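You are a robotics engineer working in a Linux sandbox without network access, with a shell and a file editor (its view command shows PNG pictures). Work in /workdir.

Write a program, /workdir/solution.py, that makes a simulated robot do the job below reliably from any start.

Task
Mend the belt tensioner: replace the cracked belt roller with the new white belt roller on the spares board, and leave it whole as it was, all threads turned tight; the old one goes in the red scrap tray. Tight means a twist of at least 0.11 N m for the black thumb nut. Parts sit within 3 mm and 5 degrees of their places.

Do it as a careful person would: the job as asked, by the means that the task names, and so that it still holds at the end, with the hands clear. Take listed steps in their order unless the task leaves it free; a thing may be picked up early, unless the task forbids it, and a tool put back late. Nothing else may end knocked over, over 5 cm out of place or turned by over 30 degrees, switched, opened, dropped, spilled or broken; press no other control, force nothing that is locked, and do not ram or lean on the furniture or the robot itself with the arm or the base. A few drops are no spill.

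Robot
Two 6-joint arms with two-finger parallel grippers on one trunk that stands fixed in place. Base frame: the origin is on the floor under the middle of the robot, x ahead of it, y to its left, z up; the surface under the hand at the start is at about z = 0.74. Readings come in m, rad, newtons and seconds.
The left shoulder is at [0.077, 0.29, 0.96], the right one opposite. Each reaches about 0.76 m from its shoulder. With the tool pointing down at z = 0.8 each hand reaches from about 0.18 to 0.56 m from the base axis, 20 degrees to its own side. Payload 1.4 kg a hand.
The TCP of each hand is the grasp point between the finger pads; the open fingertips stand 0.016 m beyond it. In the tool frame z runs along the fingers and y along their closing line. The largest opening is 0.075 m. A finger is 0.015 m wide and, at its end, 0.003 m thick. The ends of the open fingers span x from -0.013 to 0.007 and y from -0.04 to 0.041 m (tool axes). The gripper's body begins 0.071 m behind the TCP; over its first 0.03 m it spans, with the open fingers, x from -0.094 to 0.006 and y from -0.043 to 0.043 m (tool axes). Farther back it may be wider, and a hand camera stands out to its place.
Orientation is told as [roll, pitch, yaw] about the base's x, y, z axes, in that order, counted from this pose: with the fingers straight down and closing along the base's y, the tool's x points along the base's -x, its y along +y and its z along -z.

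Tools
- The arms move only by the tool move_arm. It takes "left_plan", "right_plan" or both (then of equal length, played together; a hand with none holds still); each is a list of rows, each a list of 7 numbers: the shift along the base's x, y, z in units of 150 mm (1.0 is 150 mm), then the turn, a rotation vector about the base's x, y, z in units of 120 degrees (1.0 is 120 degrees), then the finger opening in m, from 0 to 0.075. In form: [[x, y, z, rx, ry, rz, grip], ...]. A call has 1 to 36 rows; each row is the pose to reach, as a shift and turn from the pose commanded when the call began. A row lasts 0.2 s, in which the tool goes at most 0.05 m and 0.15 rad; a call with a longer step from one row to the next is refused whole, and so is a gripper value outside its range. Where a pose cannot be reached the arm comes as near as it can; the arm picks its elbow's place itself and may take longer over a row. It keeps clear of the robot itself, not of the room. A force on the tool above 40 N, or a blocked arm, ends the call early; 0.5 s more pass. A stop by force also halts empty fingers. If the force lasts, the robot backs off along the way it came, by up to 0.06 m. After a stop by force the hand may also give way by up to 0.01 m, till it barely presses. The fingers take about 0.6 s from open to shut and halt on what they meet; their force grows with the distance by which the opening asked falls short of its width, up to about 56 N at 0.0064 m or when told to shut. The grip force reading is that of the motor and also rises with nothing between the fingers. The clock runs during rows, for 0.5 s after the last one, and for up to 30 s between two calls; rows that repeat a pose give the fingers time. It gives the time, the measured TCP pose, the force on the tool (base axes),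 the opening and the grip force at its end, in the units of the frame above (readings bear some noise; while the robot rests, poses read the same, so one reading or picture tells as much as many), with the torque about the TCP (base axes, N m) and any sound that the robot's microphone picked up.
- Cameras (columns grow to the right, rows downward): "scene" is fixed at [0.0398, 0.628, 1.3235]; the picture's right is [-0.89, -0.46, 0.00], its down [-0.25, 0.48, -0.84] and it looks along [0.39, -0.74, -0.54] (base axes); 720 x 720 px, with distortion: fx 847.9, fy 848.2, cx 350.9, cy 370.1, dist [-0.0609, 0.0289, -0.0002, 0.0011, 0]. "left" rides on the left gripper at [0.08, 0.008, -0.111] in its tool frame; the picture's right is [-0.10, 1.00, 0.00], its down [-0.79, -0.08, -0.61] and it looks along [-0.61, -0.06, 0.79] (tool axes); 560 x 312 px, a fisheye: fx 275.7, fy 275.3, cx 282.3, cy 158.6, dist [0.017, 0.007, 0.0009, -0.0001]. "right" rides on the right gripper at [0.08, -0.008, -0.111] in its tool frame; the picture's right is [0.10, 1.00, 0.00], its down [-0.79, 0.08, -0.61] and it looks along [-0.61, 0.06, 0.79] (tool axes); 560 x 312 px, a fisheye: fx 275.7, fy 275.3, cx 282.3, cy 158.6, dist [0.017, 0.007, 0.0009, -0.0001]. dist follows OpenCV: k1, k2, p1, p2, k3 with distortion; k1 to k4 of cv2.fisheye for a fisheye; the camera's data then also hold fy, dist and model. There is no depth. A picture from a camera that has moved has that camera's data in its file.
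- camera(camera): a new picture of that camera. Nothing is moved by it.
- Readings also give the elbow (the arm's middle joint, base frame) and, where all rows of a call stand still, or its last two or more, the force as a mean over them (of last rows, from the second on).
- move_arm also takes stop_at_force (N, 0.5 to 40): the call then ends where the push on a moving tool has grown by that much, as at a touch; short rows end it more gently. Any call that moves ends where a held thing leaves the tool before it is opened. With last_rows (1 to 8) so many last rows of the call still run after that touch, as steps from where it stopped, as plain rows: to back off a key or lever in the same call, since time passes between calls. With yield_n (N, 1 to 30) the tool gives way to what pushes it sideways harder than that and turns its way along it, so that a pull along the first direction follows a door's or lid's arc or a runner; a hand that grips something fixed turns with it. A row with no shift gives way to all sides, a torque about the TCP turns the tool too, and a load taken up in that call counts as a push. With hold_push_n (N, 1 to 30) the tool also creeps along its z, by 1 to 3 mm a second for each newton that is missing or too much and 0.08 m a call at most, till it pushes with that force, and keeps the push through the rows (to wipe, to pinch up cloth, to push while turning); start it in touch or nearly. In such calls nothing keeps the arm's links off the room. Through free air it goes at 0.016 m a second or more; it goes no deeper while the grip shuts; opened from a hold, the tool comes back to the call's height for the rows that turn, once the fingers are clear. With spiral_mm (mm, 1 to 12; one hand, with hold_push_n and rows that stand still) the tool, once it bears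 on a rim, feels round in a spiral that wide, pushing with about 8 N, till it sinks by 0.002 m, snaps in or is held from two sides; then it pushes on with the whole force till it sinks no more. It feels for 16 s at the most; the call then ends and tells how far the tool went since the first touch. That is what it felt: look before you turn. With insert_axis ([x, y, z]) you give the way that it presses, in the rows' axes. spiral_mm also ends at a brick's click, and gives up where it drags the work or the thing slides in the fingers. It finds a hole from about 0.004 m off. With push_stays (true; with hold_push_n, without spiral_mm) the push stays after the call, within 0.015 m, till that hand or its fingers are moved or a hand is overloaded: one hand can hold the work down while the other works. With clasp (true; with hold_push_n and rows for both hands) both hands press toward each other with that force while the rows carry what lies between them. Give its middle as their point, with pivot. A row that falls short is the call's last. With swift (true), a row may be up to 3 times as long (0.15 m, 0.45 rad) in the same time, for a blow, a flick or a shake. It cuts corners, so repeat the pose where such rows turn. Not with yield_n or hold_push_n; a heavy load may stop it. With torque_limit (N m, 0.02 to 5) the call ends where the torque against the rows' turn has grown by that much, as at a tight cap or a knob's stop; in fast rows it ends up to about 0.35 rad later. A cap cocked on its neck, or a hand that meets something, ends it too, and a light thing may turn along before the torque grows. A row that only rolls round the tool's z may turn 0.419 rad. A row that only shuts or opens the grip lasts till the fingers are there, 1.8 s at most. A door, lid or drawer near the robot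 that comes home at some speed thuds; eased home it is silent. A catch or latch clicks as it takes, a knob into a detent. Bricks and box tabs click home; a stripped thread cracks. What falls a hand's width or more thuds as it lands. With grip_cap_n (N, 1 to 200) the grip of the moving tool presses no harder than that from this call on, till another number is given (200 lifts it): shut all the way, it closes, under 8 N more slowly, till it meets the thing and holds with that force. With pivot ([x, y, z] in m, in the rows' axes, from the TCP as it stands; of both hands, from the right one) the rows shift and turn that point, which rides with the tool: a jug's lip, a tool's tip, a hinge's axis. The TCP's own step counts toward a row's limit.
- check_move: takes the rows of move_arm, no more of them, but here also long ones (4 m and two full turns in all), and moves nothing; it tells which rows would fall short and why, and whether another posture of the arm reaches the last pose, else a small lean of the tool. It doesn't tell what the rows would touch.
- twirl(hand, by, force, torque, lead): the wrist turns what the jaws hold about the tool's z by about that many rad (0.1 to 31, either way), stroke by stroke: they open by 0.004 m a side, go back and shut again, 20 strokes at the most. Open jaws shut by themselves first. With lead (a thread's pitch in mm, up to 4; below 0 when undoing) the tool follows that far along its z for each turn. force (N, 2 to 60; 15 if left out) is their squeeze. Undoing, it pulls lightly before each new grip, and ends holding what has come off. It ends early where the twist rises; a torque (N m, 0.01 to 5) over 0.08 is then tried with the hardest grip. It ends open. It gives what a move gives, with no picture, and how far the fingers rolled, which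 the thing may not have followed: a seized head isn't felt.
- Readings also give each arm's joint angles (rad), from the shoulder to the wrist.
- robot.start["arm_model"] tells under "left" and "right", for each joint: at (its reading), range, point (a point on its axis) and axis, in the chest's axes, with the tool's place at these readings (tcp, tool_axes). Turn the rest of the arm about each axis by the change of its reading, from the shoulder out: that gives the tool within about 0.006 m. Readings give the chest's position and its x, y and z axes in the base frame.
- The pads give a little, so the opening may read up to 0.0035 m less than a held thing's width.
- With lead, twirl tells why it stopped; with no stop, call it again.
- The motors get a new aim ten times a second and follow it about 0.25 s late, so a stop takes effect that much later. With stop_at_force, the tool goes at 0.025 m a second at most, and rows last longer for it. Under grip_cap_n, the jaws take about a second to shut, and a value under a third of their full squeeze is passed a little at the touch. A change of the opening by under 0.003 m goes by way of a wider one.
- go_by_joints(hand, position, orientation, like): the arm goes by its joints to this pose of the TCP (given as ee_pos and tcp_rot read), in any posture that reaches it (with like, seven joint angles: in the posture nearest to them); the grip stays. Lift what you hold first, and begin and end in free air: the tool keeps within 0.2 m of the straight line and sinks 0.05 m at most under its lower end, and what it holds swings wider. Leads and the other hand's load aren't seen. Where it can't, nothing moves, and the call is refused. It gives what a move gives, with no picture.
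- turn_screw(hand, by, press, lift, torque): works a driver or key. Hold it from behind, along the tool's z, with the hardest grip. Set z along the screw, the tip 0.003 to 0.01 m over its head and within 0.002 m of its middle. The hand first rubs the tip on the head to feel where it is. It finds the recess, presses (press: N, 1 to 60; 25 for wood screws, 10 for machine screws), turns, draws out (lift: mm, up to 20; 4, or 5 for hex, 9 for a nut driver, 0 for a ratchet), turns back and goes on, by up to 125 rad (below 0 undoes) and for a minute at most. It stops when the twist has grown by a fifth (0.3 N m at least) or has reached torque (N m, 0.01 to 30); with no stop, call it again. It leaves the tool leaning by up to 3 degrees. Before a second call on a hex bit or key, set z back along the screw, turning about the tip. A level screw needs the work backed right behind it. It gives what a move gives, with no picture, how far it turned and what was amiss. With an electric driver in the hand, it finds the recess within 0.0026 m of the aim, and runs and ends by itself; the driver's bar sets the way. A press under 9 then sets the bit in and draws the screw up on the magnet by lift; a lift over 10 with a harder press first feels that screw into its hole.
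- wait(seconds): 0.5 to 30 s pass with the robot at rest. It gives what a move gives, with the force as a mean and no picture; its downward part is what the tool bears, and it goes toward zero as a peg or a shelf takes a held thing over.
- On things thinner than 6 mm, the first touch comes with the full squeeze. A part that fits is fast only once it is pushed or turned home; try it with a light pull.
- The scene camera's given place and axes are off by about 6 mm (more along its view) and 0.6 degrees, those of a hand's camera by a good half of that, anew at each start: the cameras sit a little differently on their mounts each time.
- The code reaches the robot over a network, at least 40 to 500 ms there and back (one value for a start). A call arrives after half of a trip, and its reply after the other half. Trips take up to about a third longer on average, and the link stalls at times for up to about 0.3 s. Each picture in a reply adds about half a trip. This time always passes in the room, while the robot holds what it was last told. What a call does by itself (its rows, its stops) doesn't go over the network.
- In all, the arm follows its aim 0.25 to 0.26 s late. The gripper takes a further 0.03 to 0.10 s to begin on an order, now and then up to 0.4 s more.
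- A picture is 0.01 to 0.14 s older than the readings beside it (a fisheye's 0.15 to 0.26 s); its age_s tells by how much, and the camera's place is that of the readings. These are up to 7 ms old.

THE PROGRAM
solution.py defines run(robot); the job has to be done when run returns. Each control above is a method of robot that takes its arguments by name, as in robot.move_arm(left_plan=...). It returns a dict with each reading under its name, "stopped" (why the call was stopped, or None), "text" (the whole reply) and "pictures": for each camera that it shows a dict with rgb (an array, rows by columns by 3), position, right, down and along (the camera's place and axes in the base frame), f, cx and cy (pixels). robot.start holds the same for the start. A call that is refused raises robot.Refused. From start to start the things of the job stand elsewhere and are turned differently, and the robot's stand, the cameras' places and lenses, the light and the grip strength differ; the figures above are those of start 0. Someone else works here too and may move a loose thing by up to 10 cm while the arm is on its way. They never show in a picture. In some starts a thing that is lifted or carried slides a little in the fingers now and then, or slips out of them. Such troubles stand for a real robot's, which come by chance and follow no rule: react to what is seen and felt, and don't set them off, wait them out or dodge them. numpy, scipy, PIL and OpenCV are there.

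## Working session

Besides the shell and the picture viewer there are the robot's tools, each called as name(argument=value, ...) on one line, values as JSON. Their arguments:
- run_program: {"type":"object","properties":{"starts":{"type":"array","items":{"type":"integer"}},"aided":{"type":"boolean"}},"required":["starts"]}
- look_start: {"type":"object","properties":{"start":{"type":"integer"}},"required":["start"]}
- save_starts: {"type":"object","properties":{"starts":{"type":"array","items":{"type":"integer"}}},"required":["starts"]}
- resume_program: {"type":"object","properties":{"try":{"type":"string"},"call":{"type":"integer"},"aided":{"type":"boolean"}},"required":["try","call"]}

Start 0 reads:
time_s: 0.0
left_ee_pos: [0.3107, 0.1214, 0.9684]
left_tcp_rot: [-0.012, -0.002, -0.009]
left_contact_force: [-0.4, 0.5, -0.4]
left_torque: [0.0, -0.03, -0.02]
left_gripper_width: 0.075
left_grasp_force: 0.1
left_joint angles: [0.541, 0.272, 0.0, 1.56, 1.3, 1.562, 0.532]
left_elbow: [0.1374, 0.2535, 1.2157]
right_ee_pos: [0.3467, -0.1896, 0.9681]
right_tcp_rot: [0.009, -0.005, 0.012]
right_contact_force: [-0.8, 0.0, 0.1]
right_torque: [-0.01, 0.01, 0.02]
right_gripper_width: 0.0749
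right_grasp_force: 0.0
right_joint angles: [0.319, 0.286, 0.0, 1.541, 1.306, 1.564, 0.309]
right_elbow: [0.1491, -0.2691, 1.2121]
chest position: [-0.0001, 0.0, 0.96]
chest axes: [[1.0, 0.0, 0.0], [0.0, 1.0, 0.0], [0.0, 0.0, 1.0]]
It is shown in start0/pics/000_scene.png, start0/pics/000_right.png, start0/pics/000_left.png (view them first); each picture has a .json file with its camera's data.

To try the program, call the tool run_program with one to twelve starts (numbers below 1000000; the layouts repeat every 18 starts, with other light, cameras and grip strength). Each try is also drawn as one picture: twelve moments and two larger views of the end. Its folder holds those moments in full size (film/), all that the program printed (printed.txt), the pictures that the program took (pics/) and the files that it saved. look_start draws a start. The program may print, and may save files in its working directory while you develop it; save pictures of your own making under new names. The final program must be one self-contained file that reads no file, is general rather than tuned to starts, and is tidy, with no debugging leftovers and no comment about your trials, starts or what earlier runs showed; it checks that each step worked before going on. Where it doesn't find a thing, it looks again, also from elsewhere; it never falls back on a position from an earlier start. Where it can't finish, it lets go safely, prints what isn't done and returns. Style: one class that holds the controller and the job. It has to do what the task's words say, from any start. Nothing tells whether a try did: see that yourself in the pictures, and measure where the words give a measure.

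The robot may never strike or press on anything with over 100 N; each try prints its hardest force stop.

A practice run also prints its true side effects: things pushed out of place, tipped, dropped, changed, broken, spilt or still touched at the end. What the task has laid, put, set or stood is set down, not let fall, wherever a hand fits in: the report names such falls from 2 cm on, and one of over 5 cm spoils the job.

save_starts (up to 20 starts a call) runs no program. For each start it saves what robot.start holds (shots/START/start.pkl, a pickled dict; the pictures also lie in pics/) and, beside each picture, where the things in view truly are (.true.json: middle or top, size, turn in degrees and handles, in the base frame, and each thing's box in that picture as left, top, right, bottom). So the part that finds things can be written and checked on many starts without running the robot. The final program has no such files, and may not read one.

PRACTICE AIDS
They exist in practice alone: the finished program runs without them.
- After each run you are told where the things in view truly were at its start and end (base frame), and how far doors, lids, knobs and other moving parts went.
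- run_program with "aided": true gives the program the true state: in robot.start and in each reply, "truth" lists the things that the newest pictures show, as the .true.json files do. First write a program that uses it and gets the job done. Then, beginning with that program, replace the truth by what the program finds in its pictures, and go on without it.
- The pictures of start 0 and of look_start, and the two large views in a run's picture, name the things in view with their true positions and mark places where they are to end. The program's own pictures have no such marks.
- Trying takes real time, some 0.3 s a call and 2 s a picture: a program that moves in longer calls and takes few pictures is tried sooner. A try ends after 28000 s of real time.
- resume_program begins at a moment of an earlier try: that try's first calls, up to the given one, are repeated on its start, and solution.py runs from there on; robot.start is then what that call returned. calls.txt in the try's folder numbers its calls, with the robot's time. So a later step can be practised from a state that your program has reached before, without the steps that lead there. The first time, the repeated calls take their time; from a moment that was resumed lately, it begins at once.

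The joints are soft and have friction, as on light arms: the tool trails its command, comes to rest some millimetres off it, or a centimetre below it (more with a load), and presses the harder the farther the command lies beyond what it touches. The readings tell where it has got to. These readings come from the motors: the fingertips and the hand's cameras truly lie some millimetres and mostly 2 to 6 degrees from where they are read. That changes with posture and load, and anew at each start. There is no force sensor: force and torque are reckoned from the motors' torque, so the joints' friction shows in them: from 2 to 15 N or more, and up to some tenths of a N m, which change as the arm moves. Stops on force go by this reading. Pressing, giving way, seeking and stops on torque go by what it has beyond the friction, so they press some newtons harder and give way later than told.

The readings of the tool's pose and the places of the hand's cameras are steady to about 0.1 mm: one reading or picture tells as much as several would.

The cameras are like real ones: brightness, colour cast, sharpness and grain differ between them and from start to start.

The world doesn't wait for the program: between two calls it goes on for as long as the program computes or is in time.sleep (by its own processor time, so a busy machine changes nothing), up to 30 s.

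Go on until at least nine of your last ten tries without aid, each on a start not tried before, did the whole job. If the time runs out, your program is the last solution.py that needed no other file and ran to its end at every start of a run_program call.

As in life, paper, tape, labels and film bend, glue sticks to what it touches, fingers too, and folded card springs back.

```bash
cd /workdir; ls -laR . | head -60; cat start0/pics/*.json; nproc; free -g; python3 -c "import cv2, scipy, numpy, sys; print(cv2.__version__, scipy.__version__, numpy.__version__, sys.version)"
```

```text
.:
total 16
drwxr-xr-x  4 agent agent 4096 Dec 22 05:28 .
drwxr-xr-x 22 root  root  4096 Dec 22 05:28 ..
drwxr-xr-x  2 agent agent 4096 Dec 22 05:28 pics
drwxr-xr-x  3 agent agent 4096 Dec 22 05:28 start0

./pics:
total 8
drwxr-xr-x 2 agent agent 4096 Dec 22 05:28 .
drwxr-xr-x 4 agent agent 4096 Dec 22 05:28 ..

./start0:
total 12
drwxr-xr-x 3 agent agent 4096 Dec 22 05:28 .
drwxr-xr-x 4 agent agent 4096 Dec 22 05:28 ..
drwxr-xr-x 2 agent agent 4096 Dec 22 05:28 pics

./start0/pics:
total 1080
drwxr-xr-x 2 agent agent   4096 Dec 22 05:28 .
drwxr-xr-x 3 agent agent   4096 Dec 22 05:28 ..
-rw-r--r-- 1 agent agent    274 Jan  1  1970 000_left.json
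-rw-r--r-- 1 agent agent 228008 Jan  1  1970 000_left.png
-rw-r--r-- 1 agent agent    273 Jan  1  1970 000_right.json
-rw-r--r-- 1 agent agent 220319 Jan  1  1970 000_right.png
-rw-r--r-- 1 agent agent    276 Jan  1  1970 000_scene.json
-rw-r--r-- 1 agent agent 631442 Jan  1  1970 000_scene.png
{"position": [0.2298, 0.1308, 1.0797], "right": [0.1069, 0.9942, -0.0119], "down": [0.7858, -0.0771, 0.6137], "along": [0.6093, -0.0749, -0.7895], "f": 275.7, "cx": 282.3, "cy": 158.6, "fy": 275.3, "dist": [0.017, 0.007, 0.0009, -0.0001], "model": "fisheye", "age_s": 0.235}{"position": [0.2662, -0.1995, 1.0793], "right": [-0.1081, 0.9941, 0.0088], "down": [0.7844, 0.0798, 0.6151], "along": [0.6108, 0.0735, -0.7883], "f": 275.7, "cx": 282.3, "cy": 158.6, "fy": 275.3, "dist": [0.017, 0.007, 0.0009, -0.0001], "model": "fisheye", "age_s": 0.241}{"position": [0.0398, 0.628, 1.3235], "right": [-0.886, -0.4637, 0.0], "down": [-0.2512, 0.4799, -0.8406], "along": [0.3898, -0.7447, -0.5417], "f": 847.9, "cx": 350.9, "cy": 370.1, "fy": 848.2, "dist": [-0.0609, 0.0289, -0.0002, 0.0011, 0], "model": "radial", "age_s": 0.021}2
               total        used        free      shared  buff/cache   available
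Mem:               3           0           3           0           0           3
Swap:              0           0           0
4.12.0 1.16.1 2.3.5 3.13.15 (main, Aug  5 2026, 12:25:43) [GCC 15.3.0]
```

View /workdir/start0/pics/000_scene.png

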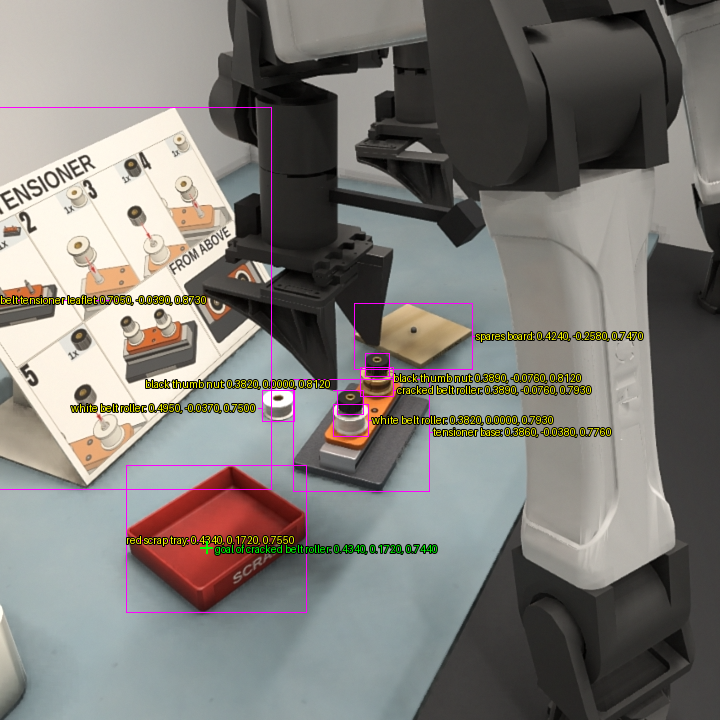

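View /workdir/start0/pics/000_right.png

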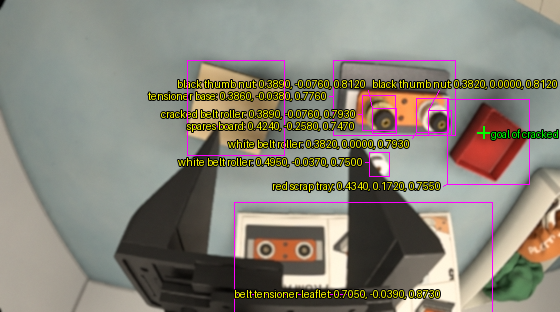

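View /workdir/start0/pics/000_left.png

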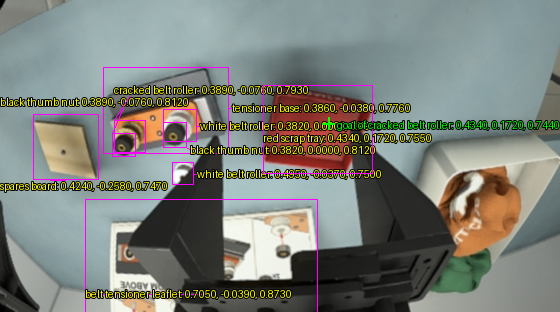

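save_starts(starts=[0,1,2,3,4,5,6,7,8,9,10,11,12,13,14,15,16,17])

```text
shots/0: start.pkl, pics/000_scene.true.json, pics/000_right.true.json, pics/000_left.true.json
shots/1: start.pkl, pics/000_scene.true.json, pics/000_right.true.json, pics/000_left.true.json
shots/2: start.pkl, pics/000_scene.true.json, pics/000_right.true.json, pics/000_left.true.json
shots/3: start.pkl, pics/000_scene.true.json, pics/000_right.true.json, pics/000_left.true.json
shots/4: start.pkl, pics/000_scene.true.json, pics/000_right.true.json, pics/000_left.true.json
shots/5: start.pkl, pics/000_scene.true.json, pics/000_right.true.json, pics/000_left.true.json
shots/6: start.pkl, pics/000_scene.true.json, pics/000_right.true.json, pics/000_left.true.json
shots/7: start.pkl, pics/000_scene.true.json, pics/000_right.true.json, pics/000_left.true.json
shots/8: start.pkl, pics/000_scene.true.json, pics/000_right.true.json, pics/000_left.true.json
shots/9: start.pkl, pics/000_scene.true.json, pics/000_right.true.json, pics/000_left.true.json
shots/10: start.pkl, pics/000_scene.true.json, pics/000_right.true.json, pics/000_left.true.json
shots/11: start.pkl, pics/000_scene.true.json, pics/000_right.true.json, pics/000_left.true.json
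shots/12: start.pkl, pics/000_scene.true.json, pics/000_right.true.json, pics/000_left.true.json
shots/13: start.pkl, pics/000_scene.true.json, pics/000_right.true.json, pics/000_left.true.json
shots/14: start.pkl, pics/000_scene.true.json, pics/000_right.true.json, pics/000_left.true.json
shots/15: start.pkl, pics/000_scene.true.json, pics/000_right.true.json, pics/000_left.true.json
shots/16: start.pkl, pics/000_scene.true.json, pics/000_right.true.json, pics/000_left.true.json
shots/17: start.pkl, pics/000_scene.true.json, pics/000_right.true.json, pics/000_left.true.json
```

look_start(start=1)

```text
time_s: 0.0
left_ee_pos: [0.2734, 0.0277, 0.9681]
left_tcp_rot: [-0.002, -0.012, -0.009]
left_contact_force: [-0.3, 0.6, -0.3]
left_torque: [-0.03, -0.05, 0.0]
left_gripper_width: 0.0749
left_grasp_force: 0.1
left_joint angles: [0.817, 0.391, 0.0, 1.401, 1.34, 1.578, 0.808]
left_elbow: [0.1421, 0.211, 1.2032]
right_ee_pos: [0.3263, -0.2221, 0.9682]
right_tcp_rot: [0.009, -0.004, 0.009]
right_contact_force: [0.1, -0.3, 0.4]
right_torque: [-0.02, 0.01, -0.02]
right_gripper_width: 0.0752
right_grasp_force: 0.0
right_joint angles: [0.243, 0.178, 0.0, 1.677, 1.281, 1.564, 0.236]
right_elbow: [0.1239, -0.2838, 1.2184]
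chest position: [0.0002, -0.0001, 0.96]
chest axes: [[1.0, 0.0, 0.0], [0.0, 1.0, 0.0], [0.0, 0.0, 1.0]]
pictures: runs/002_start1/pics/000_scene.png, runs/002_start1/pics/000_right.png, runs/002_start1/pics/000_left.png
```

```bash
cd /workdir; cat shots/0/pics/000_scene.true.json; echo; python3 -c "
import pickle
s=pickle.load(open('shots/0/start.pkl','rb'))
for k,v in s.items():
    if k=='pictures':
        for c,p in v.items(): print(c,{a:(b if a!='rgb' else b.shape) for a,b in p.items()})
    else: print(k,':',v)
"
```

```text
{"time_s": 0.0, "things": [{"name": "tensioner base", "centre": [0.386, -0.038, 0.776], "size": [0.16, 0.1, 0.073], "yaw": -85.0, "tilt": 0, "foot_top_z": [0.74, 0.813], "box": [293, 379, 429, 491]}, {"name": "white belt roller", "centre": [0.382, 0.0, 0.793], "size": [0.036, 0.036, 0.02], "yaw": -85.0, "tilt": 0, "foot_top_z": [0.783, 0.803], "box": [333, 404, 368, 436]}, {"name": "white belt roller", "centre": [0.495, -0.037, 0.75], "size": [0.036, 0.036, 0.02], "yaw": -144.0, "tilt": 0, "foot_top_z": [0.74, 0.76], "box": [262, 390, 294, 421]}, {"name": "black thumb nut", "centre": [0.382, 0.0, 0.812], "size": [0.026, 0.026, 0.016], "yaw": -85.0, "tilt": 0, "foot_top_z": [0.804, 0.82], "box": [337, 390, 363, 414]}, {"name": "black thumb nut", "centre": [0.389, -0.076, 0.812], "size": [0.026, 0.026, 0.016], "yaw": -85.0, "tilt": 0, "foot_top_z": [0.804, 0.82], "box": [365, 353, 389, 376]}, {"name": "cracked belt roller", "centre": [0.389, -0.076, 0.793], "size": [0.036, 0.036, 0.02], "yaw": -85.0, "tilt": 0, "foot_top_z": [0.783, 0.803], "box": [360, 367, 393, 396]}, {"name": "red scrap tray", "top": [0.434, 0.172, 0.744], "size": [0.12, 0.1], "yaw": 75.0}, {"name": "spares board", "centre": [0.424, -0.258, 0.747], "size": [0.11, 0.11, 0.015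], "yaw": -105.0, "tilt": 0, "foot_top_z": [0.74, 0.755], "box": [354, 303, 472, 369]}, {"name": "red scrap tray", "centre": [0.434, 0.172, 0.755], "size": [0.13, 0.11, 0.03], "yaw": -105.0, "tilt": 0, "foot_top_z": [0.74, 0.77], "box": [126, 465, 306, 612]}, {"name": "belt tensioner leaflet", "centre": [0.705, -0.039, 0.873], "size": [0.42, 0.193, 0.265], "yaw": -88.0, "tilt": 0, "foot_top_z": [0.74, 1.005], "box": [-23, 107, 271, 489]}]}
stopped : None
text : time_s: 0.0
left_ee_pos: [0.3107, 0.1214, 0.9684]
left_tcp_rot: [-0.012, -0.002, -0.009]
left_contact_force: [-0.4, 0.5, -0.4]
left_torque: [0.0, -0.03, -0.02]
left_gripper_width: 0.075
left_grasp_force: 0.1
left_joint angles: [0.541, 0.272, 0.0, 1.56, 1.3, 1.562, 0.532]
left_elbow: [0.1374, 0.2535, 1.2157]
right_ee_pos: [0.3467, -0.1896, 0.9681]
right_tcp_rot: [0.009, -0.005, 0.012]
right_contact_force: [-0.8, 0.0, 0.1]
right_torque: [-0.01, 0.01, 0.02]
right_gripper_width: 0.0749
right_grasp_force: 0.0
right_joint angles: [0.319, 0.286, 0.0, 1.541, 1.306, 1.564, 0.309]
right_elbow: [0.1491, -0.2691, 1.2121]
chest position: [-0.0001, 0.0, 0.96]
chest axes: [[1.0, 0.0, 0.0], [0.0, 1.0, 0.0], [0.0, 0.0, 1.0]]
time_s : 0.0
left_ee_pos : [0.3107, 0.1214, 0.9684]
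left_tcp_rot : [-0.012, -0.002, -0.009]
left_contact_force : [-0.4, 0.5, -0.4]
left_torque : [0.0, -0.03, -0.02]
left_gripper_width : 0.075
left_grasp_force : 0.1
left_joint angles : [0.541, 0.272, 0.0, 1.56, 1.3, 1.562, 0.532]
left_elbow : [0.1374, 0.2535, 1.2157]
right_ee_pos : [0.3467, -0.1896, 0.9681]
right_tcp_rot : [0.009, -0.005, 0.012]
right_contact_force : [-0.8, 0.0, 0.1]
right_torque : [-0.01, 0.01, 0.02]
right_gripper_width : 0.0749
right_grasp_force : 0.0
right_joint angles : [0.319, 0.286, 0.0, 1.541, 1.306, 1.564, 0.309]
right_elbow : [0.1491, -0.2691, 1.2121]
chest position : [-0.0001, 0.0, 0.96]
chest axes : [[1.0, 0.0, 0.0], [0.0, 1.0, 0.0], [0.0, 0.0, 1.0]]
scene {'position': array([0.0398, 0.628 , 1.3235]), 'right': array([-0.886 , -0.4637,  0.    ]), 'down': array([-0.2512,  0.4799, -0.8406]), 'along': array([ 0.3898, -0.7447, -0.5417]), 'f': 847.9, 'cx': 350.9, 'cy': 370.1, 'fy': 848.2, 'dist': array([-0.0609,  0.0289, -0.0002,  0.0011,  0.    ]), 'model': 'radial', 'age_s': 0.021, 'rgb': (720, 720, 3)}
right {'position': array([ 0.2662, -0.1995,  1.0793]), 'right': array([-0.1081,  0.9941,  0.0088]), 'down': array([0.7844, 0.0798, 0.6151]), 'along': array([ 0.6108,  0.0735, -0.7883]), 'f': 275.7, 'cx': 282.3, 'cy': 158.6, 'fy': 275.3, 'dist': array([ 0.017 ,  0.007 ,  0.0009, -0.0001]), 'model': 'fisheye', 'age_s': 0.241, 'rgb': (312, 560, 3)}
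left {'position': array([0.2298, 0.1308, 1.0797]), 'right': array([ 0.1069,  0.9942, -0.0119]), 'down': array([ 0.7858, -0.0771,  0.6137]), 'along': array([ 0.6093, -0.0749, -0.7895]), 'f': 275.7, 'cx': 282.3, 'cy': 158.6, 'fy': 275.3, 'dist': array([ 0.017 ,  0.007 ,  0.0009, -0.0001]), 'model': 'fisheye', 'age_s': 0.235, 'rgb': (312, 560, 3)}
arm_model : {'left': {'at': [0.5414, 0.27157, 0.0, 1.56102, 1.30079, 1.56137, 0.53267], 'range': [[-2.58309, 3.01942], [-1.53589, 2.05949], [0.0, 0.0], [0.03491, 3.05433], [-1.53589, 1.53589], [0.03491, 3.10669], [-2.05949, 2.05949]], 'point': [[0.06, 0.3, -0.0409], [0.0771, 0.2897, 0.0], [0.0771, 0.2897, 0.0], [0.1378, 0.2532, 0.2543], [0.3539, 0.1232, 0.2489], [0.3883, 0.1026, 0.1752], [0.3546, 0.1225, 0.1396]], 'axis': [[0.0, 0.0, -1.0], [0.5153, 0.857, 0.0], [0.0, 0.0, 0.0], [0.5153, 0.857, 0.0], [0.5153, 0.857, 0.0], [0.857, -0.5152, 0.0082], [-0.0022, 0.0122, 0.9999]], 'slides': [False, False, False, False, False, False, False], 'tcp': [0.3108, 0.1213, 0.0085], 'tool_axes': [[-1.0, 0.0087, -0.0023], [0.0087, 0.9999, -0.0122], [0.0022, -0.0122, -0.9999]]}, 'right': {'at': [0.31974, 0.28693, 0.0, 1.54182, 1.30568, 1.56329, 0.30823], 'range': [[-2.58309, 3.01942], [-1.53589, 2.05949], [0.0, 0.0], [0.03491, 3.05433], [-1.53589, 1.53589], [0.03491, 3.10669], [-2.05949, 2.05949]], 'point': [[0.06, -0.3, -0.0409], [0.079, -0.2937, 0.0], [0.079, -0.2937, 0.0], [0.1499, -0.2702, 0.2532], [0.3893, -0.1909, 0.2487], [0.4273, -0.1783, 0.175], [0.39, -0.1904, 0.1394]], 'axis': [[0.0, 0.0, 1.0], [-0.3144, 0.9493, 0.0], [0.0, 0.0, 0.0], [-0.3144, 0.9493, 0.0], [-0.3144, 0.9493, 0.0], [-0.9493, -0.3144, -0.0071], [0.0044, 0.0094, -0.9999]], 'slides': [False, False, False, False, False, False, False], 'tcp': [0.3466, -0.1897, 0.0082], 'tool_axes':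 [[-0.9999, -0.0115, -0.0045], [-0.0116, 0.9999, 0.0094], [0.0044, 0.0094, -0.9999]]}}
```

View /workdir/runs/002_start1/pics/000_scene.png

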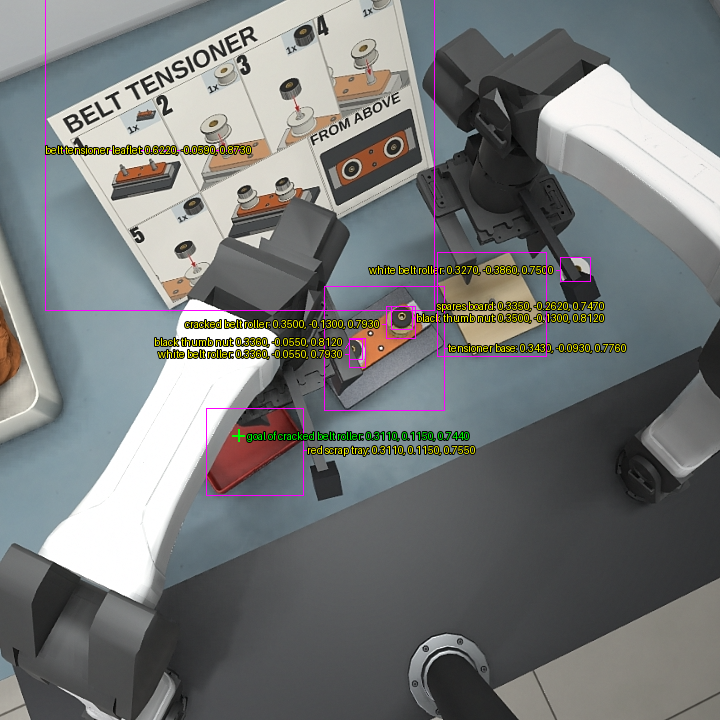

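View /workdir/shots/0/pics/000_scene.png

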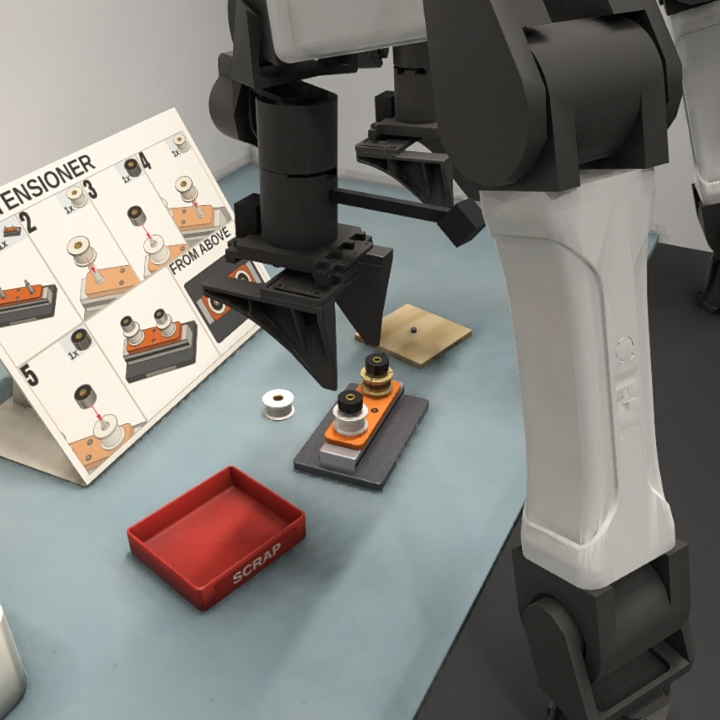

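```bash
cd /workdir; mkdir -p dev; cat > dev/mont.py <<'E'
import cv2, json, pickle, numpy as np
for g in range(3):
    ims=[]
    for i in range(g*6,g*6+6):
        im=cv2.imread(f'shots/{i}/pics/000_scene.png')
        im=cv2.resize(im,(600,600),interpolation=cv2.INTER_AREA)
        cv2.putText(im,str(i),(10,40),0,1.2,(0,0,255),3)
        ims.append(im)
    cv2.imwrite(f'dev/m{g}.png',np.vstack([np.hstack(ims[:3]),np.hstack(ims[3:])]))
for i in range(18):
    s=pickle.load(open(f'shots/{i}/start.pkl','rb'))
    p=s['pictures']['scene']
    print(i,'cam',p['position'],p['along'],p['f'],p['rgb'].shape,'L',s['left_ee_pos'],'R',s['right_ee_pos'],s['chest position'], s['pictures']['left']['f'], s['pictures']['left']['rgb'].shape)
    seen=set()
    for c in ['scene','left','right']:
        for t in json.load(open(f'shots/{i}/pics/000_{c}.true.json'))['things']:
            if 'centre' in t:
                k=(t['name'],tuple(t['centre']))
                if k in seen: continue
                seen.add(k)
                if 'nut' in t['name'] : continue
                print('    ',t['name'],t['centre'],t['size'],t['yaw'],t['tilt'])
E
python3 dev/mont.py
```

```text
0 cam [0.0398 0.628  1.3235] [ 0.3898 -0.7447 -0.5417] 847.9 (720, 720, 3) L [0.3107, 0.1214, 0.9684] R [0.3467, -0.1896, 0.9681] [-0.0001, 0.0, 0.96] 275.7 (312, 560, 3)
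     tensioner base [0.386, -0.038, 0.776] [0.16, 0.1, 0.073] -85.0 0
     white belt roller [0.382, 0.0, 0.793] [0.036, 0.036, 0.02] -85.0 0
     white belt roller [0.495, -0.037, 0.75] [0.036, 0.036, 0.02] -144.0 0
     cracked belt roller [0.389, -0.076, 0.793] [0.036, 0.036, 0.02] -85.0 0
     spares board [0.424, -0.258, 0.747] [0.11, 0.11, 0.015] -105.0 0
     red scrap tray [0.434, 0.172, 0.755] [0.13, 0.11, 0.03] -105.0 0
     belt tensioner leaflet [0.705, -0.039, 0.873] [0.42, 0.193, 0.265] -88.0 0
1 cam [0.1424 0.0297 1.6916] [ 0.1939 -0.0861 -0.9772] 724.5 (720, 720, 3) L [0.2734, 0.0277, 0.9681] R [0.3263, -0.2221, 0.9682] [0.0002, -0.0001, 0.96] 275.7 (312, 560, 3)
     tensioner base [0.343, -0.093, 0.776] [0.16, 0.1, 0.073] -80.0 0
     white belt roller [0.336, -0.055, 0.793] [0.036, 0.036, 0.02] -80.0 0
     white belt roller [0.327, -0.386, 0.75] [0.036, 0.036, 0.02] 12.0 0
     cracked belt roller [0.35, -0.13, 0.793] [0.036, 0.036, 0.02] -80.0 0
     spares board [0.335, -0.262, 0.747] [0.11, 0.11, 0.015] -90.0 0
     red scrap tray [0.311, 0.115, 0.755] [0.13, 0.11, 0.03] -79.0 0
     belt tensioner leaflet [0.622, -0.059, 0.873] [0.42, 0.193, 0.265] -84.0 0
2 cam [0.0424 0.9143 1.0696] [ 0.3816 -0.8977 -0.2201] 913.3 (720, 720, 3) L [0.2585, 0.4596, 1.0045] R [0.3134, -0.1154, 0.9684] [0.0, -0.0, 0.96] 275.7 (312, 560, 3)
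     tensioner base [0.484, 0.002, 0.776] [0.16, 0.1, 0.073] -91.0 0
     white belt roller [0.484, 0.04, 0.793] [0.036, 0.036, 0.02] -91.0 0
     white belt roller [0.351, -0.197, 0.759] [0.036, 0.036, 0.02] -97.0 0
     cracked belt roller [0.483, -0.036, 0.793] [0.036, 0.036, 0.02] -91.0 0
     spares board [0.404, -0.166, 0.747] [0.11, 0.11, 0.015] -88.0 0
     red scrap tray [0.356, 0.189, 0.755] [0.13, 0.11, 0.03] -115.0 0
     belt tensioner leaflet [0.681, -0.061, 0.873] [0.42, 0.193, 0.265] -96.0 0Traceback (most recent call last):
  File "/workdir/dev/mont.py", line 22, in <module>
    print('    ',t['name'],t['centre'],t['size'],t['yaw'],t['tilt'])
                                       ~^^^^^^^^
KeyError: 'size'
```

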